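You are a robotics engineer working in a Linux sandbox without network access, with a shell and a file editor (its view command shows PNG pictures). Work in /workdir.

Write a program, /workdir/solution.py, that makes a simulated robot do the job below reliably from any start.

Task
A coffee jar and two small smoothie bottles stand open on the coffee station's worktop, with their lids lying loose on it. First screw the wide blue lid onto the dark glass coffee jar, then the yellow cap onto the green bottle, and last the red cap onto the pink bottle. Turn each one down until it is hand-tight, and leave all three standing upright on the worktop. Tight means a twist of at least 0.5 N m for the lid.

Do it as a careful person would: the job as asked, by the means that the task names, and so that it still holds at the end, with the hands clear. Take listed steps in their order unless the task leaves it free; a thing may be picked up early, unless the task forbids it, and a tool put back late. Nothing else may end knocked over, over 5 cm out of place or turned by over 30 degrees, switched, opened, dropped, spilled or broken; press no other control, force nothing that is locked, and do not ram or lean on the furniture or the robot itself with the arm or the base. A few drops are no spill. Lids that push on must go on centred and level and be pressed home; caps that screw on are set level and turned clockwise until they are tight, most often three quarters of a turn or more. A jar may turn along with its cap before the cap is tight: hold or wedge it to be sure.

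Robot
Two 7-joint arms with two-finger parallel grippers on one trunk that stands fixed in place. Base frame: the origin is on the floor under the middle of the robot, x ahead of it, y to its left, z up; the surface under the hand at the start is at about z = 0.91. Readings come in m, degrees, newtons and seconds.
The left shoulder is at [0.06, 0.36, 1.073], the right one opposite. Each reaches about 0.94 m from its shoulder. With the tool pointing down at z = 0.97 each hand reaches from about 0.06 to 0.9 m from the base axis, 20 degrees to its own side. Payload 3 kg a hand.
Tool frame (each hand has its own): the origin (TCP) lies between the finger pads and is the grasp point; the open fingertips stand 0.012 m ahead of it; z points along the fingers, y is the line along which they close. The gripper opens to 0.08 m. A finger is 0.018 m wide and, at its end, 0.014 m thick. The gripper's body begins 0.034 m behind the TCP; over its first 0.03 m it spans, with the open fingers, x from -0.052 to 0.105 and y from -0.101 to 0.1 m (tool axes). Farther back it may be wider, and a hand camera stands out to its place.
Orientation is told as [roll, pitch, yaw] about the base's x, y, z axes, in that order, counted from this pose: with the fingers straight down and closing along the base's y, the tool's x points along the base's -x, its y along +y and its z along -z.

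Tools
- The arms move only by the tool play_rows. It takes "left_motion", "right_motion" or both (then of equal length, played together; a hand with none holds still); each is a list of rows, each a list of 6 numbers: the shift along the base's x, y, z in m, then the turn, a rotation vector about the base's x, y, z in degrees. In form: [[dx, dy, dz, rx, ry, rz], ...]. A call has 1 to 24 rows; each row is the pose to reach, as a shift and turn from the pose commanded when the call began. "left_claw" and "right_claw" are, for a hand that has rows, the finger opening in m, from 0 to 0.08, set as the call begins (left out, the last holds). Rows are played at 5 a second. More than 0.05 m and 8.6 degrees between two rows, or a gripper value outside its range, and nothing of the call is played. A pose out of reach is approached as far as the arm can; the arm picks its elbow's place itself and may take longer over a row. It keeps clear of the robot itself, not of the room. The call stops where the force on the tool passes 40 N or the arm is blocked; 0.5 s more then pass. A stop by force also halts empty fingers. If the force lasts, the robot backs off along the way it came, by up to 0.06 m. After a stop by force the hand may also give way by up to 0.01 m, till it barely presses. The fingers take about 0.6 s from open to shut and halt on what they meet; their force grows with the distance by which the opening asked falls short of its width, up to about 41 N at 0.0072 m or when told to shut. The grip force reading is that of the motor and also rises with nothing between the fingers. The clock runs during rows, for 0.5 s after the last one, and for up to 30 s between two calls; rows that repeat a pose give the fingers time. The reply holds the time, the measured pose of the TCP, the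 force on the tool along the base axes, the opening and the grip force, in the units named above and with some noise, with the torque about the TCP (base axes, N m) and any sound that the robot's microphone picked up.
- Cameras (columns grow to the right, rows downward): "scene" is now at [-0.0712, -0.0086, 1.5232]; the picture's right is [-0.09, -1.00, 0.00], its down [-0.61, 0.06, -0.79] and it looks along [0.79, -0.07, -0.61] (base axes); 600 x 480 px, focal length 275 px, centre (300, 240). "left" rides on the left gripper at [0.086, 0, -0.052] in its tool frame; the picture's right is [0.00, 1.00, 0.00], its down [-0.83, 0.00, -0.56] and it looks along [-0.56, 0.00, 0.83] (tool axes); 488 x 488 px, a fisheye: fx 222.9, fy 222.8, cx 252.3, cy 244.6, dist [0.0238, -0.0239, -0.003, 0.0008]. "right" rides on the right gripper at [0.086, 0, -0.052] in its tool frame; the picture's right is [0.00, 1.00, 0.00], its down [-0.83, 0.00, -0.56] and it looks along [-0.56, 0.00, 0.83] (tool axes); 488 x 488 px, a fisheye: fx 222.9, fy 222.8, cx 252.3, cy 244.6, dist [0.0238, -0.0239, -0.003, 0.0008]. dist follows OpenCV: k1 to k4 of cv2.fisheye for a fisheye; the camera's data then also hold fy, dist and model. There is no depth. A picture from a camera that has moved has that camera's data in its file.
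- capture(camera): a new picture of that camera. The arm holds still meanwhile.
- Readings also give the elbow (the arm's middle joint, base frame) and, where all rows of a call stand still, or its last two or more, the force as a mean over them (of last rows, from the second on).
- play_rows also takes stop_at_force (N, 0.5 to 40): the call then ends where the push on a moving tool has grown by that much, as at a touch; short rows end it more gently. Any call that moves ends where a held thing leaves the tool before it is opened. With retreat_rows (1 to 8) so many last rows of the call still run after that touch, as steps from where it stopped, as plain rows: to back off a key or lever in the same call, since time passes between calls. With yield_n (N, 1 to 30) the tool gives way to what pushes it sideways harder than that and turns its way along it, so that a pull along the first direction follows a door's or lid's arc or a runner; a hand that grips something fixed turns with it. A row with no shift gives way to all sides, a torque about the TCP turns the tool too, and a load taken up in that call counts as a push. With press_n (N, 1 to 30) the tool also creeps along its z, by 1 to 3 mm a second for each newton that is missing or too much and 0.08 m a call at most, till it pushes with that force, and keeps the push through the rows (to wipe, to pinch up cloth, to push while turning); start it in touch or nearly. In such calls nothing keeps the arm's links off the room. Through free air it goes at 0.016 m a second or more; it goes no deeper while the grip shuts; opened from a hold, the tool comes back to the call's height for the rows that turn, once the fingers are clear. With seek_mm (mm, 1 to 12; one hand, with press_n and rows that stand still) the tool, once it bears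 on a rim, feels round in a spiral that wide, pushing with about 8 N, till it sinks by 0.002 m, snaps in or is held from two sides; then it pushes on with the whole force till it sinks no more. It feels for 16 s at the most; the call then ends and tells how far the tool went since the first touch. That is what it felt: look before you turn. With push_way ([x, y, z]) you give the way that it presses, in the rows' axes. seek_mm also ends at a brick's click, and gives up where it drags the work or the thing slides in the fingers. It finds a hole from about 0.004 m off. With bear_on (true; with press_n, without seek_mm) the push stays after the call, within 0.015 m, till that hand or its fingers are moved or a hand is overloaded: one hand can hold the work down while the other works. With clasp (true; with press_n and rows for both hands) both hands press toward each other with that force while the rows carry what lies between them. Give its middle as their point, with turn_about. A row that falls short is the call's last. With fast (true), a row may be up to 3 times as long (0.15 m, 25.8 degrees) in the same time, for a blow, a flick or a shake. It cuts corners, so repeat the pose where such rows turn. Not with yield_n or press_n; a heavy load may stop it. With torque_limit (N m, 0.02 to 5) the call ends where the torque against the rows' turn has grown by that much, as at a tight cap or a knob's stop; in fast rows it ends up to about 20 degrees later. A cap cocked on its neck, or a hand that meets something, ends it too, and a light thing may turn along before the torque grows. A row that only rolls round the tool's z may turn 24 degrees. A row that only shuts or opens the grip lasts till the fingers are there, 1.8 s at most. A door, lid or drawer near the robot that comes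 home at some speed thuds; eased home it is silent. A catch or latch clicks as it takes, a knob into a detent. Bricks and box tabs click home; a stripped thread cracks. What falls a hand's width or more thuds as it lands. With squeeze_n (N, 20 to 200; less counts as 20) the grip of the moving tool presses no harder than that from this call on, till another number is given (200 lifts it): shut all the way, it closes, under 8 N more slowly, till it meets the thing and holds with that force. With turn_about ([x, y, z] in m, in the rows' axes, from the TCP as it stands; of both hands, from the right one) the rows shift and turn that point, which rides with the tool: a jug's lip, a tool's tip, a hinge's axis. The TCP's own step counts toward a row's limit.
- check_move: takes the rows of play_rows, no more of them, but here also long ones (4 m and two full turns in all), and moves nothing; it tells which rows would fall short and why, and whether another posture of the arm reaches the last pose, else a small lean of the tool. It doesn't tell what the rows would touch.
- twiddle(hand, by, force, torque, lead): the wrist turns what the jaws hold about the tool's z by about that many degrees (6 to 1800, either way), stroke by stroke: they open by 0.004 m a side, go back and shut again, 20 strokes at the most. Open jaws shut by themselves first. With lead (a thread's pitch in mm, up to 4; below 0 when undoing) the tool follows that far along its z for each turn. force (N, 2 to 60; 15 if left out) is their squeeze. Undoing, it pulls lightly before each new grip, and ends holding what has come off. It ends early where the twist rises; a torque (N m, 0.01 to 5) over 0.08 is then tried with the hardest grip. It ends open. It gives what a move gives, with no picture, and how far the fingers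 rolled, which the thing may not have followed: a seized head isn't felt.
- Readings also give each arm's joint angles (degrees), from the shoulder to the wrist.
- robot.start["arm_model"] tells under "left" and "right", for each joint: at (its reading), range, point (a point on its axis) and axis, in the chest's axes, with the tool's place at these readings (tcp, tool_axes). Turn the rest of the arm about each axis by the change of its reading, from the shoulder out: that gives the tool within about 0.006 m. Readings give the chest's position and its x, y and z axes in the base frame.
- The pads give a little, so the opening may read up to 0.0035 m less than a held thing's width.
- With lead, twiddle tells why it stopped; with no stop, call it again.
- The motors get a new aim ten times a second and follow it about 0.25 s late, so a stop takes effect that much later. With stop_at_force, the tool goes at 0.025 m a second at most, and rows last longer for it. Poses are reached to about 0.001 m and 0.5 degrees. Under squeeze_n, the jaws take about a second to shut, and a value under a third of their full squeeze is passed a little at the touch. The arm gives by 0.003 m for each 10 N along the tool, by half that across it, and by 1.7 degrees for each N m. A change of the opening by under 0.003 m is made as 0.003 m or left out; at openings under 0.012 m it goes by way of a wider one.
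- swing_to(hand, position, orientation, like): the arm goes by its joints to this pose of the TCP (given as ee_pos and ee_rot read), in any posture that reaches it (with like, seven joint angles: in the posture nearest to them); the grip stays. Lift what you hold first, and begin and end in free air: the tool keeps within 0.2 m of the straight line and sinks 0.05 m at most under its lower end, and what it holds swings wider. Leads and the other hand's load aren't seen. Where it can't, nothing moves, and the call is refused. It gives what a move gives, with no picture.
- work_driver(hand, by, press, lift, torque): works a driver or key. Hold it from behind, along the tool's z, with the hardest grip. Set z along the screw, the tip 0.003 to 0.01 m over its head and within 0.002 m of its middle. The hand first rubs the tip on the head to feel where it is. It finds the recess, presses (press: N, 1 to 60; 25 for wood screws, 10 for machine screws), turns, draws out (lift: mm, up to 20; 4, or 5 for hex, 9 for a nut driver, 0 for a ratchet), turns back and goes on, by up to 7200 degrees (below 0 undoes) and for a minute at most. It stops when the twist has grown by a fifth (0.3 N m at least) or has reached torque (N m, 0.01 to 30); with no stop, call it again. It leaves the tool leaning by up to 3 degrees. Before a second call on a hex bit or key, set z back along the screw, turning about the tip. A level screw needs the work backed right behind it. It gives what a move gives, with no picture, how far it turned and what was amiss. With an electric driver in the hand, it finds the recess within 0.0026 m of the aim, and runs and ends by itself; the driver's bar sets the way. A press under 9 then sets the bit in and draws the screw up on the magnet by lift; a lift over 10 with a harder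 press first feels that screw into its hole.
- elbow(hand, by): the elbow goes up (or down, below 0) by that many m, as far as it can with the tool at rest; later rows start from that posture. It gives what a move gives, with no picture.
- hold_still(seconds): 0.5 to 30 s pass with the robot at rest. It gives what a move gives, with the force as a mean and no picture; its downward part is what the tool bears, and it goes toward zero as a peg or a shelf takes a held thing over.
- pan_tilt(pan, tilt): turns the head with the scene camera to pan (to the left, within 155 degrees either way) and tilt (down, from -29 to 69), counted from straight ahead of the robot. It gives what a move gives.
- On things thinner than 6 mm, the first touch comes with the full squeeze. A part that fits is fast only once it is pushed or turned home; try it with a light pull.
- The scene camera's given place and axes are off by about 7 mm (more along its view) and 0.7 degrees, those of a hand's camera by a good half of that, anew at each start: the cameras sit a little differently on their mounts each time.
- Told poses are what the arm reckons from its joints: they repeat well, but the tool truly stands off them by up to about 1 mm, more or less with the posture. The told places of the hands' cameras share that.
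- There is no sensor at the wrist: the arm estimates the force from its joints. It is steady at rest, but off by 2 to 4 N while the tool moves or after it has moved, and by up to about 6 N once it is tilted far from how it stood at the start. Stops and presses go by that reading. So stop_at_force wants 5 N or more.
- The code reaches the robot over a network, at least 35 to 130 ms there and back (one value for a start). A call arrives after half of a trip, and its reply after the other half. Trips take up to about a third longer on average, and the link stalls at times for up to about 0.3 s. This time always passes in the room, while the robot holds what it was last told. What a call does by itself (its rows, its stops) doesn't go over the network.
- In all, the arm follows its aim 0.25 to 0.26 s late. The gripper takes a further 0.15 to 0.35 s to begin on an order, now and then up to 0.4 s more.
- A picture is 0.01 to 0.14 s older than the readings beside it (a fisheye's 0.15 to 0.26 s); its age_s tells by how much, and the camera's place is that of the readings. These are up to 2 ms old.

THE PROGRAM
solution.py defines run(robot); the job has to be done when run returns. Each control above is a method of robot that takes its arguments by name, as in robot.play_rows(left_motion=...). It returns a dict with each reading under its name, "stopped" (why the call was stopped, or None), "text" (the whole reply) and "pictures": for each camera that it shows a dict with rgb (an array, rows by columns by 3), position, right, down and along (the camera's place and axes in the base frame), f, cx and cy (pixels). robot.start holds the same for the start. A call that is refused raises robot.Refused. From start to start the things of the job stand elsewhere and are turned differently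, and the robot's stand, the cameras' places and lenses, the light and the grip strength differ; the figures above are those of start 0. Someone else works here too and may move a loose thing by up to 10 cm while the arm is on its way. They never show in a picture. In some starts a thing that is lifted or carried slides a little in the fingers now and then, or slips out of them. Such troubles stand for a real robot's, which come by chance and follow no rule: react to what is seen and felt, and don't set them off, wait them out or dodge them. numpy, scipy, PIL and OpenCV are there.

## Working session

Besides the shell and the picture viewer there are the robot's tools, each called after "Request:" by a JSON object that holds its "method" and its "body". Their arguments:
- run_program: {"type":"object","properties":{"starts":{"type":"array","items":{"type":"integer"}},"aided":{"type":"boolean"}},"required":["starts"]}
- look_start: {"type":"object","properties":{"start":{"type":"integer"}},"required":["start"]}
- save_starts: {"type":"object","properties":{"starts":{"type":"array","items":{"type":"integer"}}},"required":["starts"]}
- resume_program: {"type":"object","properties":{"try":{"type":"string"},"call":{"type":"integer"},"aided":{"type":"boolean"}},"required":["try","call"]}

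Start 0 reads:
t: 0.0
left_ee_pos: [0.5575, 0.1541, 1.2418]
left_ee_rot: [0.0, 0.0, 0.0]
left_force: [0.0, 0.0, 0.0]
left_ft_torque: [0.0, 0.0, 0.0]
left_gripper_width: 0.08
left_grasp_force: 0.0
left_joint angles: [15.8, -3.8, 6.4, 97.8, 0.4, 85.9, 22.2]
left_elbow: [0.116, 0.3351, 1.394]
right_ee_pos: [0.6307, -0.2774, 1.2751]
right_ee_rot: [0.0, 0.0, 0.0]
right_force: [0.0, 0.0, 0.0]
right_ft_torque: [0.0, 0.0, 0.0]
right_gripper_width: 0.08
right_grasp_force: 0.0
right_joint angles: [5.6, 4.9, 2.8, 82.3, -0.2, 92.8, 8.4]
right_elbow: [0.168, -0.345, 1.381]
chest position: [0.0001, 0.0001, 1.0729]
chest axes: [[1.0, 0.0004, 0.0], [-0.0004, 1.0, 0.0], [0.0, 0.0, 1.0]]
head pan, tilt: [-5.3, 37.4]
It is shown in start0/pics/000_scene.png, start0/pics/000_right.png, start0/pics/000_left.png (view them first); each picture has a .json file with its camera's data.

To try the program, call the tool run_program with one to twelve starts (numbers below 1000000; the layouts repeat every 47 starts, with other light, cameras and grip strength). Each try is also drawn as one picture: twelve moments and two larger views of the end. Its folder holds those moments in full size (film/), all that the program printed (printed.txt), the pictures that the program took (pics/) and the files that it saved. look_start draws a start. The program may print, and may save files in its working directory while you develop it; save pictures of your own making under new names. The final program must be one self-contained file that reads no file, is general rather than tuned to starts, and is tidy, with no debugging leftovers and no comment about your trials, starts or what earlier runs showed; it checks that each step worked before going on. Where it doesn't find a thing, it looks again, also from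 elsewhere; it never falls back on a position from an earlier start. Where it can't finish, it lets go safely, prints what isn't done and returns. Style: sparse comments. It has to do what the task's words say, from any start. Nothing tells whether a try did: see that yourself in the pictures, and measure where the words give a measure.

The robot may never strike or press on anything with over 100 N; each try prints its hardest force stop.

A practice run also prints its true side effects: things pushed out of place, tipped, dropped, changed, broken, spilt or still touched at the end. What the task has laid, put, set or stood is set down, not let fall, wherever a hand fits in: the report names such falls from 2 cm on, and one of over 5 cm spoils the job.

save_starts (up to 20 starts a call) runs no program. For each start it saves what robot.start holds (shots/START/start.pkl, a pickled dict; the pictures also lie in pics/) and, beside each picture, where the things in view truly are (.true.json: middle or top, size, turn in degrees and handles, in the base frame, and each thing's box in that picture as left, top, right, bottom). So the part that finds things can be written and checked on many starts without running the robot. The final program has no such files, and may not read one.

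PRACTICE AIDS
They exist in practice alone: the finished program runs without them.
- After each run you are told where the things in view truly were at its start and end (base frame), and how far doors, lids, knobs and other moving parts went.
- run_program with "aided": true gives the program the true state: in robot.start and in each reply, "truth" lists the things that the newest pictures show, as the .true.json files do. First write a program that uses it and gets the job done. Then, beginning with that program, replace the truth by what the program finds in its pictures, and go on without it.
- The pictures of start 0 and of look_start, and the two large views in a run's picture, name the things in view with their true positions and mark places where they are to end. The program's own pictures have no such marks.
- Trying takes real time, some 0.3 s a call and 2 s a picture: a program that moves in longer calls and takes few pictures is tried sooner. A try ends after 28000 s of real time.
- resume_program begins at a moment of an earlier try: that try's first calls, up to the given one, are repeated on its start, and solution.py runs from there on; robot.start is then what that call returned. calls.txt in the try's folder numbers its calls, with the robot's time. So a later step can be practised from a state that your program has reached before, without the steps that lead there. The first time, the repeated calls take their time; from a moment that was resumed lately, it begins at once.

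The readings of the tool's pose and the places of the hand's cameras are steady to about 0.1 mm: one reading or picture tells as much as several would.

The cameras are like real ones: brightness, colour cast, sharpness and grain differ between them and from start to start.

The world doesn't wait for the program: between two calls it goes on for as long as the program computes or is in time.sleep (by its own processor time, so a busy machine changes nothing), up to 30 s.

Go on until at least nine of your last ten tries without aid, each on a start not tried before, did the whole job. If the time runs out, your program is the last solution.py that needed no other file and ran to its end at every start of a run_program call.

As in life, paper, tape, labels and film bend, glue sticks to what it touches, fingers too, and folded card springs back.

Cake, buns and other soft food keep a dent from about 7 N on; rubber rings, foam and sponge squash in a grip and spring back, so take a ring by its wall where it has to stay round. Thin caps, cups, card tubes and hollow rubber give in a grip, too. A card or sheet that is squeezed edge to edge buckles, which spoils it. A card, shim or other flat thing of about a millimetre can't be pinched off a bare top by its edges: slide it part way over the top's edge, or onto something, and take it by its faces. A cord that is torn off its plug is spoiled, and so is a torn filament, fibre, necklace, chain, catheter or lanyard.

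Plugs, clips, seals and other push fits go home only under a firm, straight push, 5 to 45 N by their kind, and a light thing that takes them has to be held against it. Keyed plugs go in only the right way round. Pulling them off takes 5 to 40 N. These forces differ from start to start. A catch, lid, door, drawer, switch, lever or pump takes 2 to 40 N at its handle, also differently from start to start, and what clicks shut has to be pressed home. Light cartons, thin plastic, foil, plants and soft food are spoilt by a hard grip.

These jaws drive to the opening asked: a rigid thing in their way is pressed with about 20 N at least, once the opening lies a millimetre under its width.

```bash
cd /workdir; ls -laR . | head -50; cat start0/pics/*.json; nproc; python3 -c "import cv2, scipy, numpy; print(cv2.__version__, scipy.__version__, numpy.__version__)"; python3 --version
```

```text
.:
total 16
drwxr-xr-x  4 agent agent 4096 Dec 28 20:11 .
drwxr-xr-x 22 root  root  4096 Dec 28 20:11 ..
drwxr-xr-x  2 agent agent 4096 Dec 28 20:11 pics
drwxr-xr-x  3 agent agent 4096 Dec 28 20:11 start0

./pics:
total 8
drwxr-xr-x 2 agent agent 4096 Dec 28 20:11 .
drwxr-xr-x 4 agent agent 4096 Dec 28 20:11 ..

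./start0:
total 12
drwxr-xr-x 3 agent agent 4096 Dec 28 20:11 .
drwxr-xr-x 4 agent agent 4096 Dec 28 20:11 ..
drwxr-xr-x 2 agent agent 4096 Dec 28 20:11 pics

./start0/pics:
total 1084
drwxr-xr-x 2 agent agent   4096 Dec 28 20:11 .
drwxr-xr-x 3 agent agent   4096 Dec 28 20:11 ..
-rw-r--r-- 1 agent agent    273 Jan  1  1970 000_left.json
-rw-r--r-- 1 agent agent 279483 Jan  1  1970 000_left.png
-rw-r--r-- 1 agent agent    271 Jan  1  1970 000_right.json
-rw-r--r-- 1 agent agent 331807 Jan  1  1970 000_right.png
-rw-r--r-- 1 agent agent    201 Jan  1  1970 000_scene.json
-rw-r--r-- 1 agent agent 467750 Jan  1  1970 000_scene.png
{"position": [0.4715, 0.1546, 1.2938], "right": [-0.0002, 1.0, -0.0009], "down": [0.8261, 0.0007, 0.5635], "along": [0.5635, -0.0007, -0.8261], "f": 222.9, "cx": 252.3, "cy": 244.6, "fy": 222.8, "dist": [0.0238, -0.0239, -0.003, 0.0008], "model": "fisheye", "age_s": 0.191}{"position": [0.5446, -0.278, 1.3272], "right": [0.0004, 1.0, -0.0009], "down": [0.8261, 0.0001, 0.5634], "along": [0.5634, -0.001, -0.8261], "f": 222.9, "cx": 252.3, "cy": 244.6, "fy": 222.8, "dist": [0.0238, -0.0239, -0.003, 0.0008], "model": "fisheye", "age_s": 0.209}{"position": [-0.0712, -0.0086, 1.5232], "right": [-0.0914, -0.9958, 0.0], "down": [-0.6052, 0.0556, -0.7941], "along": [0.7908, -0.0726, -0.6078], "f": 274.6, "cx": 300.0, "cy": 240.0, "age_s": 0.035}2
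4.12.0 1.16.1 2.3.5
Python 3.13.15
```

View /workdir/start0/pics/000_scene.png

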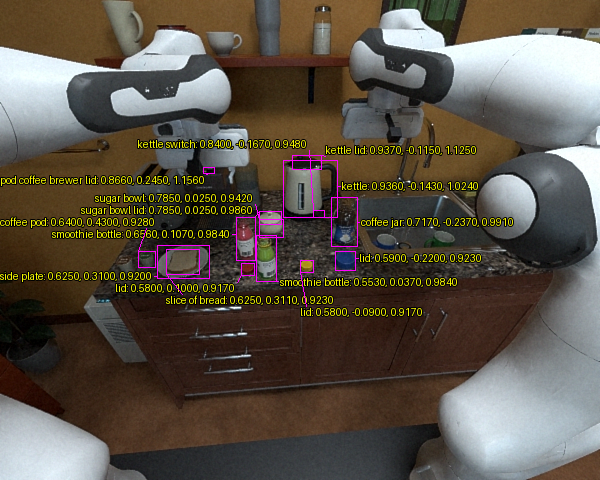

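View /workdir/start0/pics/000_right.png

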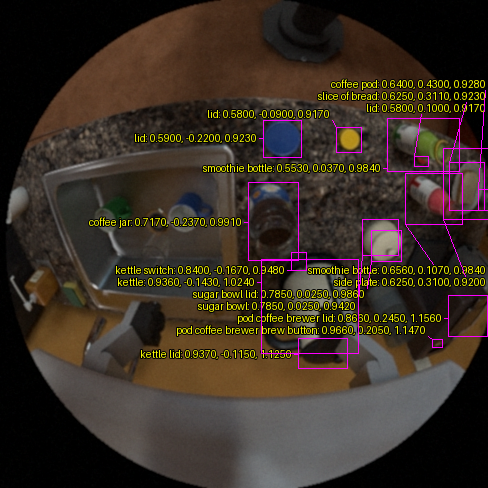

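View /workdir/start0/pics/000_left.png

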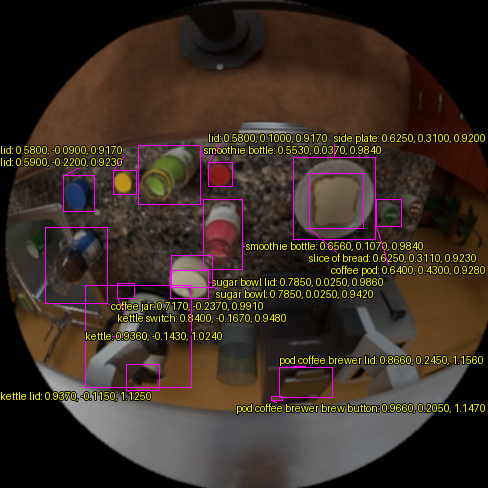

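Request:
{"method": "save_starts", "body": {"starts": [0,1,2,3,4,5,6,7,8,9,10,11,12,13,14,15,16,17,18,19]}}

```text
shots/0: start.pkl, pics/000_scene.true.json, pics/000_right.true.json, pics/000_left.true.json
shots/1: start.pkl, pics/000_scene.true.json, pics/000_right.true.json, pics/000_left.true.json
shots/2: start.pkl, pics/000_scene.true.json, pics/000_right.true.json, pics/000_left.true.json
shots/3: start.pkl, pics/000_scene.true.json, pics/000_right.true.json, pics/000_left.true.json
shots/4: start.pkl, pics/000_scene.true.json, pics/000_right.true.json, pics/000_left.true.json
shots/5: start.pkl, pics/000_scene.true.json, pics/000_right.true.json, pics/000_left.true.json
shots/6: start.pkl, pics/000_scene.true.json, pics/000_right.true.json, pics/000_left.true.json
shots/7: start.pkl, pics/000_scene.true.json, pics/000_right.true.json, pics/000_left.true.json
shots/8: start.pkl, pics/000_scene.true.json, pics/000_right.true.json, pics/000_left.true.json
shots/9: start.pkl, pics/000_scene.true.json, pics/000_right.true.json, pics/000_left.true.json
shots/10: start.pkl, pics/000_scene.true.json, pics/000_right.true.json, pics/000_left.true.json
shots/11: start.pkl, pics/000_scene.true.json, pics/000_right.true.json, pics/000_left.true.json
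shots/12: start.pkl, pics/000_scene.true.json, pics/000_right.true.json, pics/000_left.true.json
shots/13: start.pkl, pics/000_scene.true.json, pics/000_right.true.json, pics/000_left.true.json
shots/14: start.pkl, pics/000_scene.true.json, pics/000_right.true.json, pics/000_left.true.json
shots/15: start.pkl, pics/000_scene.true.json, pics/000_right.true.json, pics/000_left.true.json
shots/16: start.pkl, pics/000_scene.true.json, pics/000_right.true.json, pics/000_left.true.json
shots/17: start.pkl, pics/000_scene.true.json, pics/000_right.true.json, pics/000_left.true.json
shots/18: start.pkl, pics/000_scene.true.json, pics/000_right.true.json, pics/000_left.true.json
shots/19: start.pkl, pics/000_scene.true.json, pics/000_right.true.json, pics/000_left.true.json
```

```bash
cd /workdir; ls -R shots/0; cat shots/0/pics/000_scene.true.json; python3 -c "
import pickle,pprint
s=pickle.load(open('shots/0/start.pkl','rb'))
for k,v in s.items():
    if k=='pictures':
        for c,p in v.items(): print(c,{a:(b if a!='rgb' else b.shape) for a,b in p.items()})
    else: print(k, v)
"
```

```text
shots/0:
pics
start.pkl

shots/0/pics:
000_left.json
000_left.png
000_left.true.json
000_right.json
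000_right.png
000_right.true.json
000_scene.json
000_scene.png
000_scene.true.json
{"time_s": 0.0, "things": [{"name": "coffee jar", "centre": [0.717, -0.237, 0.991], "size": [0.08, 0.08, 0.163], "yaw": -89.0, "tilt": 0, "foot_top_z": [0.91, 1.073], "box": [331, 197, 357, 246]}, {"name": "smoothie bottle", "centre": [0.553, 0.037, 0.984], "size": [0.056, 0.056, 0.148], "yaw": 180.0, "tilt": 0, "foot_top_z": [0.91, 1.058], "box": [256, 235, 276, 281]}, {"name": "smoothie bottle", "centre": [0.656, 0.107, 0.984], "size": [0.056, 0.056, 0.148], "yaw": 156.0, "tilt": 0, "foot_top_z": [0.91, 1.058], "box": [236, 217, 255, 260]}, {"name": "lid", "centre": [0.58, 0.1, 0.917], "size": [0.041, 0.041, 0.015], "yaw": 90.0, "tilt": 0, "foot_top_z": [0.91, 0.925], "box": [241, 263, 254, 275]}, {"name": "pod coffee brewer lid", "centre": [0.866, 0.245, 1.156], "handles": [[0.806, 0.245, 1.156]], "moves": "turns", "axis": [0.0, 1.0, 0.0], "pivot": [0.916, 0.245, 1.152], "now": -0.0, "shut_open": [0.0, 100.0], "box": [203, 167, 214, 173]}, {"name": "lid", "centre": [0.59, -0.22, 0.923], "size": [0.066, 0.065, 0.026], "yaw": 90.0, "tilt": 0, "foot_top_z": [0.91, 0.936], "box": [335, 251, 355, 270]}, {"name": "slice of bread", "centre": [0.625, 0.311, 0.923], "corners": [[0.582, 0.35, 0.923], [0.592, 0.262, 0.923], [0.675, 0.277, 0.925], [0.666, 0.354, 0.923]], "top_z": 0.932, "box": [166, 249, 199, 274]}, {"name": "side plate", "centre": [0.625, 0.31, 0.92], "size": [0.16, 0.158, 0.02], "yaw": 90.0, "tilt": 0, "foot_top_z": [0.91, 0.93], "box": [157, 245, 209, 278]}, {"name": "sugar bowl lid", "centre": [0.785, 0.025, 0.986], "size": [0.078, 0.078, 0.036], "yaw": 90.0, "tilt": 0, "foot_top_z": [0.968, 1.004], "handles": [[0.785, 0.025, 1.0]], "box": [259, 211, 281, 224]}, {"name": "kettle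 lid", "centre": [0.937, -0.115, 1.125], "handles": [[0.936, -0.099, 1.148]], "moves": "turns", "axis": [1.0, 0.0, 0.0], "pivot": [0.936, -0.173, 1.125], "now": -0.0, "shut_open": [0.0, 82.0], "box": [292, 155, 321, 169]}, {"name": "sugar bowl", "centre": [0.785, 0.025, 0.942], "size": [0.089, 0.089, 0.065], "yaw": 90.0, "tilt": 0, "foot_top_z": [0.91, 0.975], "box": [259, 219, 283, 237]}, {"name": "kettle switch", "centre": [0.84, -0.167, 0.948], "handles": [[0.835, -0.17, 0.952]], "moves": "turns", "axis": [0.5, -0.87, 0.0], "pivot": [0.873, -0.148, 0.948], "now": 0.0, "shut_open": [0.0, 14.0], "box": [313, 210, 324, 217]}, {"name": "lid", "centre": [0.58, -0.09, 0.917], "size": [0.041, 0.041, 0.015], "yaw": 90.0, "tilt": 0, "foot_top_z": [0.91, 0.925], "box": [300, 260, 313, 272]}, {"name": "pod coffee brewer brew button", "centre": [0.966, 0.205, 1.147], "handles": [[0.966, 0.205, 1.15]], "moves": "slides", "axis": [0.0, 0.0, -1.0], "now": -0.0, "shut_open": [0.0, 0.003]}, {"name": "coffee pod", "centre": [0.64, 0.43, 0.928], "size": [0.042, 0.042, 0.036], "yaw": -90.0, "tilt": 0, "foot_top_z": [0.91, 0.946], "box": [138, 251, 155, 267]}, {"name": "kettle", "centre": [0.936, -0.143, 1.024], "size": [0.219, 0.156, 0.196], "yaw": -90.0, "tilt": 0, "foot_top_z": [0.926, 1.122], "handles": [[0.936, -0.237, 1.039]], "box": [283, 160, 337, 217]}]}stopped None
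text t: 0.0
left_ee_pos: [0.5575, 0.1541, 1.2418]
left_ee_rot: [0.0, 0.0, 0.0]
left_force: [0.0, 0.0, 0.0]
left_ft_torque: [0.0, 0.0, 0.0]
left_gripper_width: 0.08
left_grasp_force: 0.0
left_joint angles: [15.8, -3.8, 6.4, 97.8, 0.4, 85.9, 22.2]
left_elbow: [0.116, 0.3351, 1.394]
right_ee_pos: [0.6307, -0.2774, 1.2751]
right_ee_rot: [0.0, 0.0, 0.0]
right_force: [0.0, 0.0, 0.0]
right_ft_torque: [0.0, 0.0, 0.0]
right_gripper_width: 0.08
right_grasp_force: 0.0
right_joint angles: [5.6, 4.9, 2.8, 82.3, -0.2, 92.8, 8.4]
right_elbow: [0.168, -0.345, 1.381]
chest position: [0.0001, 0.0001, 1.0729]
chest axes: [[1.0, 0.0004, 0.0], [-0.0004, 1.0, 0.0], [0.0, 0.0, 1.0]]
head pan, tilt: [-5.3, 37.4]
t 0.0
left_ee_pos [0.5575, 0.1541, 1.2418]
left_ee_rot [0.0, 0.0, 0.0]
left_force [0.0, 0.0, 0.0]
left_ft_torque [0.0, 0.0, 0.0]
left_gripper_width 0.08
left_grasp_force 0.0
left_joint angles [15.8, -3.8, 6.4, 97.8, 0.4, 85.9, 22.2]
left_elbow [0.116, 0.3351, 1.394]
right_ee_pos [0.6307, -0.2774, 1.2751]
right_ee_rot [0.0, 0.0, 0.0]
right_force [0.0, 0.0, 0.0]
right_ft_torque [0.0, 0.0, 0.0]
right_gripper_width 0.08
right_grasp_force 0.0
right_joint angles [5.6, 4.9, 2.8, 82.3, -0.2, 92.8, 8.4]
right_elbow [0.168, -0.345, 1.381]
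chest position [0.0001, 0.0001, 1.0729]
chest axes [[1.0, 0.0004, 0.0], [-0.0004, 1.0, 0.0], [0.0, 0.0, 1.0]]
head pan, tilt [-5.3, 37.4]
scene {'position': array([-0.0712, -0.0086,  1.5232]), 'right': array([-0.0914, -0.9958,  0.    ]), 'down': array([-0.6052,  0.0556, -0.7941]), 'along': array([ 0.7908, -0.0726, -0.6078]), 'f': 274.6, 'cx': 300.0, 'cy': 240.0, 'age_s': 0.035, 'rgb': (480, 600, 3)}
right {'position': array([ 0.5446, -0.278 ,  1.3272]), 'right': array([ 4.e-04,  1.e+00, -9.e-04]), 'down': array([8.261e-01, 1.000e-04, 5.634e-01]), 'along': array([ 0.5634, -0.001 , -0.8261]), 'f': 222.9, 'cx': 252.3, 'cy': 244.6, 'fy': 222.8, 'dist': array([ 0.0238, -0.0239, -0.003 ,  0.0008]), 'model': 'fisheye', 'age_s': 0.209, 'rgb': (488, 488, 3)}
left {'position': array([0.4715, 0.1546, 1.2938]), 'right': array([-2.e-04,  1.e+00, -9.e-04]), 'down': array([8.261e-01, 7.000e-04, 5.635e-01]), 'along': array([ 5.635e-01, -7.000e-04, -8.261e-01]), 'f': 222.9, 'cx': 252.3, 'cy': 244.6, 'fy': 222.8, 'dist': array([ 0.0238, -0.0239, -0.003 ,  0.0008]), 'model': 'fisheye', 'age_s': 0.191, 'rgb': (488, 488, 3)}
arm_model {'left': {'at': [15.78, -3.8, 6.43, 97.81, 0.43, 85.93, 22.19], 'range': [[-164.0, 164.0], [-99.0, 99.0], [-164.0, 164.0], [6.0, 174.0], [-164.0, 164.0], [-33.0, 179.0], [-209.0, 119.0]], 'point': [[0.06, 0.36, 0.0], [0.06, 0.36, 0.0], [0.0399, 0.3657, 0.3153], [0.1161, 0.3346, 0.3207], [0.4759, 0.1872, 0.376], [0.4759, 0.1872, 0.376], [0.5575, 0.154, 0.269]], 'axis': [[0.0, 0.0, -1.0], [0.272, 0.9623, 0.0], [0.0637, -0.018, -0.9978], [0.3778, 0.9258, 0.0074], [-0.9238, 0.3764, 0.0705], [0.3773, 0.9261, 0.0], [-0.0005, 0.0002, 1.0]], 'slides': [False, False, False, False, False, False, False], 'tcp': [0.5575, 0.154, 0.169], 'tool_axes': [[-1.0, -0.0003, -0.0005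], [-0.0003, 1.0, -0.0002], [0.0005, -0.0002, -1.0]]}, 'right': {'at': [5.59, 4.89, 2.82, 82.31, -0.25, 92.79, 8.39], 'range': [[-164.0, 164.0], [-99.0, 99.0], [-164.0, 164.0], [6.0, 174.0], [-164.0, 164.0], [-33.0, 179.0], [-209.0, 119.0]], 'point': [[0.06, -0.36, 0.0], [0.06, -0.36, 0.0], [0.0868, -0.3574, 0.3149], [0.1681, -0.3454, 0.3078], [0.5436, -0.2904, 0.409], [0.5436, -0.2904, 0.409], [0.6307, -0.2776, 0.3021]], 'axis': [[0.0, 0.0, 1.0], [-0.0973, 0.9953, 0.0], [0.0848, 0.0083, 0.9964], [-0.1459, 0.9893, 0.0042], [0.9881, 0.1455, 0.049], [-0.1457, 0.9893, -0.0001], [0.0003, -0.0001, -1.0]], 'slides': [False, False, False, False, False, False, False], 'tcp': [0.6307, -0.2776, 0.2021], 'tool_axes': [[-1.0, 0.0002, -0.0003], [0.0002, 1.0, -0.0001], [0.0003, -0.0001, -1.0]]}}
```

Request:
{"method": "save_starts", "body": {"starts": [20,21,22,23,24,25,26,27,28,29,30,31,32,33,34,35,36,37,38,39]}}

```text
shots/20: start.pkl, pics/000_scene.true.json, pics/000_right.true.json, pics/000_left.true.json
shots/21: start.pkl, pics/000_scene.true.json, pics/000_right.true.json, pics/000_left.true.json
shots/22: start.pkl, pics/000_scene.true.json, pics/000_right.true.json, pics/000_left.true.json
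shots/23: start.pkl, pics/000_scene.true.json, pics/000_right.true.json, pics/000_left.true.json
shots/24: start.pkl, pics/000_scene.true.json, pics/000_right.true.json, pics/000_left.true.json
shots/25: start.pkl, pics/000_scene.true.json, pics/000_right.true.json, pics/000_left.true.json
shots/26: start.pkl, pics/000_scene.true.json, pics/000_right.true.json, pics/000_left.true.json
shots/27: start.pkl, pics/000_scene.true.json, pics/000_right.true.json, pics/000_left.true.json
shots/28: start.pkl, pics/000_scene.true.json, pics/000_right.true.json, pics/000_left.true.json
shots/29: start.pkl, pics/000_scene.true.json, pics/000_right.true.json, pics/000_left.true.json
shots/30: start.pkl, pics/000_scene.true.json, pics/000_right.true.json, pics/000_left.true.json
shots/31: start.pkl, pics/000_scene.true.json, pics/000_right.true.json, pics/000_left.true.json
shots/32: start.pkl, pics/000_scene.true.json, pics/000_right.true.json, pics/000_left.true.json
shots/33: start.pkl, pics/000_scene.true.json, pics/000_right.true.json, pics/000_left.true.json
shots/34: start.pkl, pics/000_scene.true.json, pics/000_right.true.json, pics/000_left.true.json
shots/35: start.pkl, pics/000_scene.true.json, pics/000_right.true.json, pics/000_left.true.json
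shots/36: start.pkl, pics/000_scene.true.json, pics/000_right.true.json, pics/000_left.true.json
shots/37: start.pkl, pics/000_scene.true.json, pics/000_right.true.json, pics/000_left.true.json
shots/38: start.pkl, pics/000_scene.true.json, pics/000_right.true.json, pics/000_left.true.json
shots/39: start.pkl, pics/000_scene.true.json, pics/000_right.true.json, pics/000_left.true.json
```

Request:
{"method": "save_starts", "body": {"starts": [40,41,42,43,44,45,46,47,48,49,50,51,52,53,54,55,56,57,58,59]}}

```text
shots/40: start.pkl, pics/000_scene.true.json, pics/000_right.true.json, pics/000_left.true.json
shots/41: start.pkl, pics/000_scene.true.json, pics/000_right.true.json, pics/000_left.true.json
shots/42: start.pkl, pics/000_scene.true.json, pics/000_right.true.json, pics/000_left.true.json
shots/43: start.pkl, pics/000_scene.true.json, pics/000_right.true.json, pics/000_left.true.json
shots/44: start.pkl, pics/000_scene.true.json, pics/000_right.true.json, pics/000_left.true.json
shots/45: start.pkl, pics/000_scene.true.json, pics/000_right.true.json, pics/000_left.true.json
shots/46: start.pkl, pics/000_scene.true.json, pics/000_right.true.json, pics/000_left.true.json
shots/47: start.pkl, pics/000_scene.true.json, pics/000_right.true.json, pics/000_left.true.json
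shots/48: start.pkl, pics/000_scene.true.json, pics/000_right.true.json, pics/000_left.true.json
shots/49: start.pkl, pics/000_scene.true.json, pics/000_right.true.json, pics/000_left.true.json
shots/50: start.pkl, pics/000_scene.true.json, pics/000_right.true.json, pics/000_left.true.json
shots/51: start.pkl, pics/000_scene.true.json, pics/000_right.true.json, pics/000_left.true.json
shots/52: start.pkl, pics/000_scene.true.json, pics/000_right.true.json, pics/000_left.true.json
shots/53: start.pkl, pics/000_scene.true.json, pics/000_right.true.json, pics/000_left.true.json
shots/54: start.pkl, pics/000_scene.true.json, pics/000_right.true.json, pics/000_left.true.json
shots/55: start.pkl, pics/000_scene.true.json, pics/000_right.true.json, pics/000_left.true.json
shots/56: start.pkl, pics/000_scene.true.json, pics/000_right.true.json, pics/000_left.true.json
shots/57: start.pkl, pics/000_scene.true.json, pics/000_right.true.json, pics/000_left.true.json
shots/58: start.pkl, pics/000_scene.true.json, pics/000_right.true.json, pics/000_left.true.json
shots/59: start.pkl, pics/000_scene.true.json, pics/000_right.true.json, pics/000_left.true.json
```

```bash
cd /workdir; mkdir -p dev; cat > dev/lay.py <<'E'
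import json,pickle,glob
import numpy as np
def things(s):
    d={}
    for c in ['scene','left','right']:
        for t in json.load(open(f'shots/{s}/pics/000_{c}.true.json'))['things']:
            d[(t['name'],tuple(t['centre']))]=t
    return list(d.values())
if __name__=='__main__':
  for s in range(60):
    T=things(s)
    st=pickle.load(open(f'shots/{s}/start.pkl','rb'))
    o=f'{s:2d} '
    for n in ['coffee jar','smoothie bottle','lid']:
        for t in sorted([t for t in T if t['name']==n],key=lambda t:-t['size'][0]):
            o+=f"{n[0]}({t['centre'][0]:.3f},{t['centre'][1]:+.3f}|{t['size'][0]*1000:.0f}x{t['size'][2]*1000:.0f}) "
    print(o, t['foot_top_z'][0], st['left_ee_pos'],st['right_ee_pos'])
E
python3 dev/lay.py
```

```text
 0 c(0.717,-0.237|80x163) s(0.553,+0.037|56x148) s(0.656,+0.107|56x148) l(0.590,-0.220|66x26) l(0.580,+0.100|41x15) l(0.580,-0.090|41x15)  0.91 [0.5575, 0.1541, 1.2418] [0.6307, -0.2774, 1.2751]
 1 c(0.833,-0.283|80x163) s(0.719,-0.060|56x148) s(0.787,+0.030|56x148) l(0.690,-0.270|66x26) l(0.680,-0.140|41x15) l(0.680,+0.050|41x15)  0.91 [0.4766, 0.0889, 1.272] [0.5076, -0.317, 1.2054]
 2 c(0.815,-0.285|80x163) s(0.718,-0.205|56x148) s(0.771,+0.105|56x148) l(0.640,-0.270|66x26) l(0.630,+0.050|41x15) l(0.630,-0.140|41x15)  0.91 [0.589, 0.1261, 1.2352] [0.5528, -0.3309, 1.3088]
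 3 c(0.735,-0.150|80x163) s(0.662,-0.002|56x148) s(0.721,+0.133|56x148) l(0.590,-0.220|66x26) l(0.580,+0.100|41x15) l(0.580,-0.090|41x15)  0.91 [0.555, 0.2211, 1.2679] [0.6227, -0.3122, 1.2754]
 4 c(0.749,-0.292|80x163) s(0.680,-0.047|56x148) s(0.799,+0.071|56x148) l(0.640,-0.270|66x26) l(0.630,-0.140|41x15) l(0.630,+0.050|41x15)  0.91 [0.5475, 0.1621, 1.2969] [0.5452, -0.3317, 1.2306]
 5 c(0.686,-0.226|80x163) s(0.616,-0.037|56x148) s(0.698,+0.113|56x148) l(0.590,-0.270|66x26) l(0.580,-0.140|41x15) l(0.580,+0.050|41x15)  0.91 [0.4724, 0.1119, 1.3123] [0.4801, -0.2863, 1.2895]
 6 c(0.735,-0.074|80x163) s(0.670,+0.036|56x148) s(0.778,+0.188|56x148) l(0.640,-0.170|66x26) l(0.630,-0.040|41x15) l(0.630,+0.150|41x15)  0.91 [0.5918, 0.3184, 1.2609] [0.6385, -0.1745, 1.2192]
 7 c(0.792,-0.131|80x163) s(0.715,-0.034|56x148) s(0.737,+0.103|56x148) l(0.640,-0.170|66x26) l(0.630,+0.150|41x15) l(0.630,-0.040|41x15)  0.91 [0.5619, 0.1829, 1.2653] [0.5158, -0.203, 1.2291]
 8 c(0.773,-0.153|80x163) s(0.648,+0.003|56x148) s(0.719,+0.161|56x148) l(0.590,-0.220|66x26) l(0.580,+0.100|41x15)  0.91 [0.6272, 0.2408, 1.2051] [0.6097, -0.3402, 1.2466]
 9 c(0.793,-0.112|80x163) s(0.664,+0.034|56x148) s(0.749,+0.178|56x148) l(0.590,-0.220|66x26) l(0.580,+0.100|41x15)  0.91 [0.6291, 0.2609, 1.2321] [0.543, -0.2804, 1.2896]
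10 c(0.804,-0.107|80x163) s(0.785,+0.050|56x148) s(0.834,+0.162|56x148) l(0.690,-0.220|66x26) l(0.680,+0.100|41x15) l(0.680,-0.090|41x15)  0.91 [0.6116, 0.231, 1.2786] [0.5097, -0.2633, 1.2481]
11 c(0.809,-0.131|80x163) s(0.631,+0.034|56x148) s(0.761,+0.212|56x148) l(0.640,-0.170|66x26) l(0.630,-0.040|41x15) l(0.630,+0.150|41x15)  0.91 [0.4977, 0.1684, 1.2908] [0.6346, -0.2397, 1.2434]
12 c(0.765,-0.123|80x163) s(0.648,+0.075|56x148) s(0.723,+0.202|56x148) l(0.640,-0.170|66x26) l(0.630,-0.040|41x15) l(0.630,+0.150|41x15)  0.91 [0.515, 0.2206, 1.2726] [0.5311, -0.1963, 1.2368]
13 c(0.741,-0.086|80x163) s(0.669,+0.020|56x148) s(0.710,+0.159|56x148) l(0.640,-0.220|66x26) l(0.630,-0.090|41x15) l(0.630,+0.100|41x15)  0.91 [0.4956, 0.2261, 1.275] [0.5983, -0.2123, 1.2647]
14 c(0.808,-0.305|80x163) s(0.712,-0.022|56x148) s(0.841,+0.077|56x148) l(0.690,-0.270|66x26) l(0.680,-0.140|41x15) l(0.680,+0.050|41x15)  0.91 [0.4591, 0.157, 1.2948] [0.4275, -0.3008, 1.2407]
15 c(0.826,-0.211|80x163) s(0.602,-0.075|56x148) s(0.774,+0.074|56x148) l(0.640,-0.270|66x26) l(0.630,+0.050|41x15) l(0.630,-0.140|41x15)  0.91 [0.5272, 0.1905, 1.2452] [0.4584, -0.296, 1.2567]
16 c(0.765,-0.177|80x163) s(0.702,-0.001|56x148) s(0.727,+0.107|56x148) l(0.640,-0.270|66x26) l(0.630,-0.140|41x15) l(0.630,+0.050|41x15)  0.91 [0.4525, 0.1761, 1.2777] [0.5744, -0.3725, 1.2474]
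17 c(0.727,-0.177|80x163) s(0.735,-0.071|56x148) s(0.804,+0.304|56x148) l(0.640,-0.270|66x26) l(0.630,-0.140|41x15) l(0.630,+0.050|41x15)  0.91 [0.5777, 0.2829, 1.275] [0.6128, -0.3371, 1.2985]
18 c(0.853,-0.214|80x163) s(0.686,-0.004|56x148) s(0.755,+0.116|56x148) l(0.690,-0.220|66x26) l(0.680,+0.100|41x15) l(0.680,-0.090|41x15)  0.91 [0.5251, 0.2333, 1.2101] [0.5383, -0.2286, 1.2147]
19 c(0.796,-0.243|80x163) s(0.656,-0.037|56x148) s(0.755,+0.129|56x148) l(0.640,-0.270|66x26) l(0.630,+0.050|41x15) l(0.630,-0.140|41x15)  0.91 [0.5865, 0.2389, 1.2276] [0.4806, -0.2815, 1.2761]
20 c(0.860,-0.185|80x163) s(0.719,+0.017|56x148) s(0.842,+0.175|56x148) l(0.690,-0.220|66x26) l(0.680,-0.090|41x15) l(0.680,+0.100|41x15)  0.91 [0.5125, 0.1844, 1.2693] [0.5305, -0.2632, 1.2206]
21 c(0.767,-0.175|80x163) s(0.602,+0.000|56x148) s(0.736,+0.115|56x148) l(0.640,-0.220|66x26) l(0.630,-0.090|41x15) l(0.630,+0.100|41x15)  0.91 [0.6076, 0.2318, 1.269] [0.643, -0.2405, 1.2169]
22 c(0.696,-0.142|80x163) s(0.596,+0.016|56x148) s(0.749,+0.152|56x148) l(0.590,-0.220|66x26) l(0.580,-0.090|41x15) l(0.580,+0.100|41x15)  0.91 [0.4369, 0.2107, 1.3122] [0.5447, -0.254, 1.2492]
23 c(0.695,-0.188|80x163) s(0.590,-0.048|56x148) s(0.749,+0.239|56x148) l(0.590,-0.270|66x26) l(0.580,+0.050|41x15) l(0.580,-0.140|41x15)  0.91 [0.5498, 0.1363, 1.2181] [0.5209, -0.3147, 1.2598]
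24 c(0.765,-0.232|80x163) s(0.645,-0.108|56x148) s(0.661,+0.030|56x148) l(0.590,-0.220|66x26) l(0.580,+0.100|41x15) l(0.580,-0.090|41x15)  0.91 [0.557, 0.124, 1.2931] [0.4517, -0.3067, 1.2777]
25 c(0.803,-0.128|80x163) s(0.620,+0.050|56x148) s(0.725,+0.199|56x148) l(0.640,-0.170|66x26) l(0.630,+0.150|41x15) l(0.630,-0.040|41x15)  0.91 [0.6052, 0.2242, 1.2249] [0.5956, -0.1856, 1.2174]
26 c(0.818,-0.161|80x163) s(0.761,+0.010|56x148) s(0.791,+0.168|56x148) l(0.690,-0.220|66x26) l(0.680,+0.100|41x15) l(0.680,-0.090|41x15)  0.91 [0.5253, 0.1891, 1.2567] [0.529, -0.2554, 1.2872]
27 c(0.816,-0.213|80x163) s(0.708,-0.002|56x148) s(0.745,+0.124|56x148) l(0.640,-0.270|66x26) l(0.630,-0.140|41x15) l(0.630,+0.050|41x15)  0.91 [0.4552, 0.1678, 1.2817] [0.5124, -0.2941, 1.2177]
28 c(0.731,-0.147|80x163) s(0.677,-0.270|56x148) s(0.696,+0.069|56x148) l(0.590,-0.220|66x26) l(0.580,+0.100|41x15) l(0.580,-0.090|41x15)  0.91 [0.5389, 0.0958, 1.2514] [0.5728, -0.3949, 1.2331]
29 c(0.647,+0.048|80x163) s(0.554,+0.077|56x148) s(0.691,+0.226|56x148) l(0.590,-0.170|66x26) l(0.580,+0.150|41x15) l(0.580,-0.040|41x15)  0.91 [0.5939, 0.3087, 1.2565] [0.5657, -0.2024, 1.2812]
30 c(0.681,-0.106|80x163) s(0.652,+0.076|56x148) s(0.677,+0.213|56x148) l(0.590,-0.170|66x26) l(0.580,+0.150|41x15) l(0.580,-0.040|41x15)  0.91 [0.4591, 0.27, 1.2211] [0.4646, -0.1381, 1.2607]
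31 c(0.744,-0.279|80x163) s(0.649,-0.041|56x148) s(0.741,+0.075|56x148) l(0.640,-0.270|66x26) l(0.630,+0.050|41x15) l(0.630,-0.140|41x15)  0.91 [0.5347, 0.1061, 1.2073] [0.518, -0.2676, 1.2533]
32 c(0.768,-0.117|80x163) s(0.643,-0.010|56x148) s(0.743,+0.061|56x148) l(0.640,-0.220|66x26) l(0.630,+0.100|41x15) l(0.630,-0.090|41x15)  0.91 [0.5789, 0.2593, 1.2345] [0.4782, -0.244, 1.2466]
33 c(0.828,-0.267|80x163) s(0.713,-0.053|56x148) s(0.735,+0.058|56x148) l(0.640,-0.220|66x26) l(0.630,+0.100|41x15)  0.91 [0.6316, 0.251, 1.2108] [0.528, -0.2822, 1.2967]
34 c(0.762,-0.147|80x163) s(0.618,+0.003|56x148) s(0.769,+0.174|56x148) l(0.640,-0.220|66x26) l(0.630,+0.100|41x15) l(0.630,-0.090|41x15)  0.91 [0.6063, 0.3065, 1.2815] [0.577, -0.2769, 1.3017]
35 c(0.728,-0.142|80x163) s(0.623,-0.051|56x148) s(0.668,+0.121|56x148) l(0.640,-0.270|66x26) l(0.630,+0.050|41x15) l(0.630,-0.140|41x15)  0.91 [0.5859, 0.1334, 1.2045] [0.5356, -0.3288, 1.2363]
36 c(0.793,-0.190|80x163) s(0.714,+0.035|56x148) s(0.819,+0.182|56x148) l(0.690,-0.170|66x26) l(0.680,+0.150|41x15) l(0.680,-0.040|41x15)  0.91 [0.5984, 0.2395, 1.222] [0.4493, -0.1839, 1.292]
37 c(0.771,-0.115|80x163) s(0.581,+0.063|56x148) s(0.688,+0.229|56x148) l(0.590,-0.170|66x26) l(0.580,+0.150|41x15) l(0.580,-0.040|41x15)  0.91 [0.5482, 0.2114, 1.261] [0.4731, -0.2205, 1.2541]
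38 c(0.777,-0.181|80x163) s(0.742,-0.050|56x148) s(0.777,+0.210|56x148) l(0.640,-0.170|66x26) l(0.630,+0.150|41x15) l(0.630,-0.040|41x15)  0.91 [0.5177, 0.2513, 1.2712] [0.608, -0.3272, 1.2503]
39 c(0.818,-0.231|80x163) s(0.791,-0.081|56x148) s(0.827,+0.150|56x148) l(0.690,-0.220|66x26) l(0.680,-0.090|41x15) l(0.680,+0.100|41x15)  0.91 [0.4542, 0.1685, 1.2972] [0.5701, -0.3334, 1.256]
40 c(0.693,-0.217|80x163) s(0.603,-0.057|56x148) s(0.687,-0.004|56x148) l(0.590,-0.270|66x26) l(0.580,-0.140|41x15) l(0.580,+0.050|41x15)  0.91 [0.4954, 0.1411, 1.2824] [0.5199, -0.3525, 1.2213]
41 c(0.761,-0.224|80x163) s(0.666,-0.102|56x148) s(0.737,+0.113|56x148) l(0.590,-0.270|66x26) l(0.580,+0.050|41x15) l(0.580,-0.140|41x15)  0.91 [0.5849, 0.1153, 1.2387] [0.4946, -0.2458, 1.252]
42 c(0.746,-0.159|80x163) s(0.600,-0.041|56x148) s(0.782,+0.125|56x148) l(0.640,-0.270|66x26) l(0.630,-0.140|41x15) l(0.630,+0.050|41x15)  0.91 [0.5658, 0.2313, 1.2874] [0.6006, -0.2812, 1.2328]
43 c(0.786,-0.227|80x163) s(0.609,+0.030|56x148) s(0.782,+0.114|56x148) l(0.640,-0.220|66x26) l(0.630,-0.090|41x15) l(0.630,+0.100|41x15)  0.91 [0.6267, 0.2219, 1.2597] [0.6234, -0.2474, 1.2363]
44 c(0.779,-0.151|80x163) s(0.713,-0.008|56x148) s(0.793,+0.145|56x148) l(0.640,-0.220|66x26) l(0.630,+0.100|41x15) l(0.630,-0.090|41x15)  0.91 [0.5785, 0.1818, 1.2347] [0.5181, -0.2353, 1.2099]
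45 c(0.761,-0.222|80x163) s(0.674,-0.048|56x148) s(0.796,+0.083|56x148) l(0.640,-0.270|66x26) l(0.630,-0.140|41x15) l(0.630,+0.050|41x15)  0.91 [0.6263, 0.2087, 1.2737] [0.4773, -0.2132, 1.2054]
46 c(0.779,-0.220|80x163) s(0.666,-0.067|56x148) s(0.822,+0.105|56x148) l(0.690,-0.270|66x26) l(0.680,+0.050|41x15)  0.91 [0.5265, 0.1337, 1.283] [0.4646, -0.2783, 1.3094]
47 c(0.717,-0.237|80x163) s(0.553,+0.037|56x148) s(0.656,+0.107|56x148) l(0.590,-0.220|66x26) l(0.580,-0.090|41x15) l(0.580,+0.100|41x15)  0.91 [0.6007, 0.2223, 1.2716] [0.4837, -0.2322, 1.2232]
48 c(0.833,-0.283|80x163) s(0.719,-0.060|56x148) s(0.787,+0.030|56x148) l(0.690,-0.270|66x26) l(0.680,-0.140|41x15) l(0.680,+0.050|41x15)  0.91 [0.5009, 0.1193, 1.2995] [0.6054, -0.308, 1.2551]
49 c(0.815,-0.285|80x163) s(0.718,-0.205|56x148) s(0.771,+0.105|56x148) l(0.640,-0.270|66x26) l(0.630,+0.050|41x15) l(0.630,-0.140|41x15)  0.91 [0.5497, 0.124, 1.2897] [0.4943, -0.3519, 1.2869]
50 c(0.735,-0.150|80x163) s(0.662,-0.002|56x148) s(0.721,+0.133|56x148) l(0.590,-0.220|66x26) l(0.580,+0.100|41x15) l(0.580,-0.090|41x15)  0.91 [0.5404, 0.2117, 1.2505] [0.4521, -0.1758, 1.2898]
51 c(0.749,-0.292|80x163) s(0.680,-0.047|56x148) s(0.799,+0.071|56x148) l(0.640,-0.270|66x26) l(0.630,+0.050|41x15) l(0.630,-0.140|41x15)  0.91 [0.4708, 0.1164, 1.3062] [0.4615, -0.3382, 1.2847]
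52 c(0.686,-0.226|80x163) s(0.616,-0.037|56x148) s(0.698,+0.113|56x148) l(0.590,-0.270|66x26) l(0.580,+0.050|41x15) l(0.580,-0.140|41x15)  0.91 [0.5656, 0.1303, 1.2594] [0.4837, -0.2224, 1.2733]
53 c(0.735,-0.074|80x163) s(0.670,+0.036|56x148) s(0.778,+0.188|56x148) l(0.640,-0.170|66x26) l(0.630,+0.150|41x15) l(0.630,-0.040|41x15)  0.91 [0.5156, 0.1854, 1.2102] [0.5659, -0.1595, 1.2363]
54 c(0.792,-0.131|80x163) s(0.715,-0.034|56x148) s(0.737,+0.103|56x148) l(0.640,-0.170|66x26) l(0.630,+0.150|41x15)  0.91 [0.6001, 0.2633, 1.3047] [0.5431, -0.2899, 1.3106]
55 c(0.773,-0.153|80x163) s(0.648,+0.003|56x148) s(0.719,+0.161|56x148) l(0.590,-0.220|66x26) l(0.580,+0.100|41x15) l(0.580,-0.090|41x15)  0.91 [0.5431, 0.2153, 1.2545] [0.5468, -0.2189, 1.2631]
56 c(0.793,-0.112|80x163) s(0.664,+0.034|56x148) s(0.749,+0.178|56x148) l(0.590,-0.220|66x26) l(0.580,+0.100|41x15) l(0.580,-0.090|41x15)  0.91 [0.5748, 0.3124, 1.236] [0.495, -0.1802, 1.3132]
57 c(0.804,-0.107|80x163) s(0.785,+0.050|56x148) s(0.834,+0.162|56x148) l(0.690,-0.220|66x26) l(0.680,+0.100|41x15) l(0.680,-0.090|41x15)  0.91 [0.495, 0.2005, 1.2569] [0.5857, -0.2456, 1.2965]
58 c(0.809,-0.131|80x163) s(0.631,+0.034|56x148) s(0.761,+0.212|56x148) l(0.640,-0.170|66x26) l(0.630,+0.150|41x15) l(0.630,-0.040|41x15)  0.91 [0.5553, 0.2062, 1.2164] [0.464, -0.1426, 1.2656]
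59 c(0.765,-0.123|80x163) s(0.648,+0.075|56x148) s(0.723,+0.202|56x148) l(0.640,-0.170|66x26) l(0.630,+0.150|41x15) l(0.630,-0.040|41x15)  0.91 [0.5109, 0.2619, 1.2872] [0.4843, -0.2051, 1.2843]
```

```bash
cd /workdir; cat > dev/mont.py <<'E'
import pickle,sys,cv2,numpy as np
ims=[]
for s in range(12):
    st=pickle.load(open(f'shots/{s}/start.pkl','rb'))
    im=st['pictures']['scene']['rgb'][110:350,110:490]
    im=cv2.resize(im,None,fx=1.6,fy=1.6,interpolation=cv2.INTER_CUBIC)
    cv2.putText(im,str(s),(5,25),0,0.8,(255,255,0),2)
    ims.append(im)
M=np.vstack([np.hstack(ims[i:i+3]) for i in range(0,12,3)])
cv2.imwrite('dev/m.png',M[:,:,::-1])
E
python3 dev/mont.py
```

```text
(no output)
```

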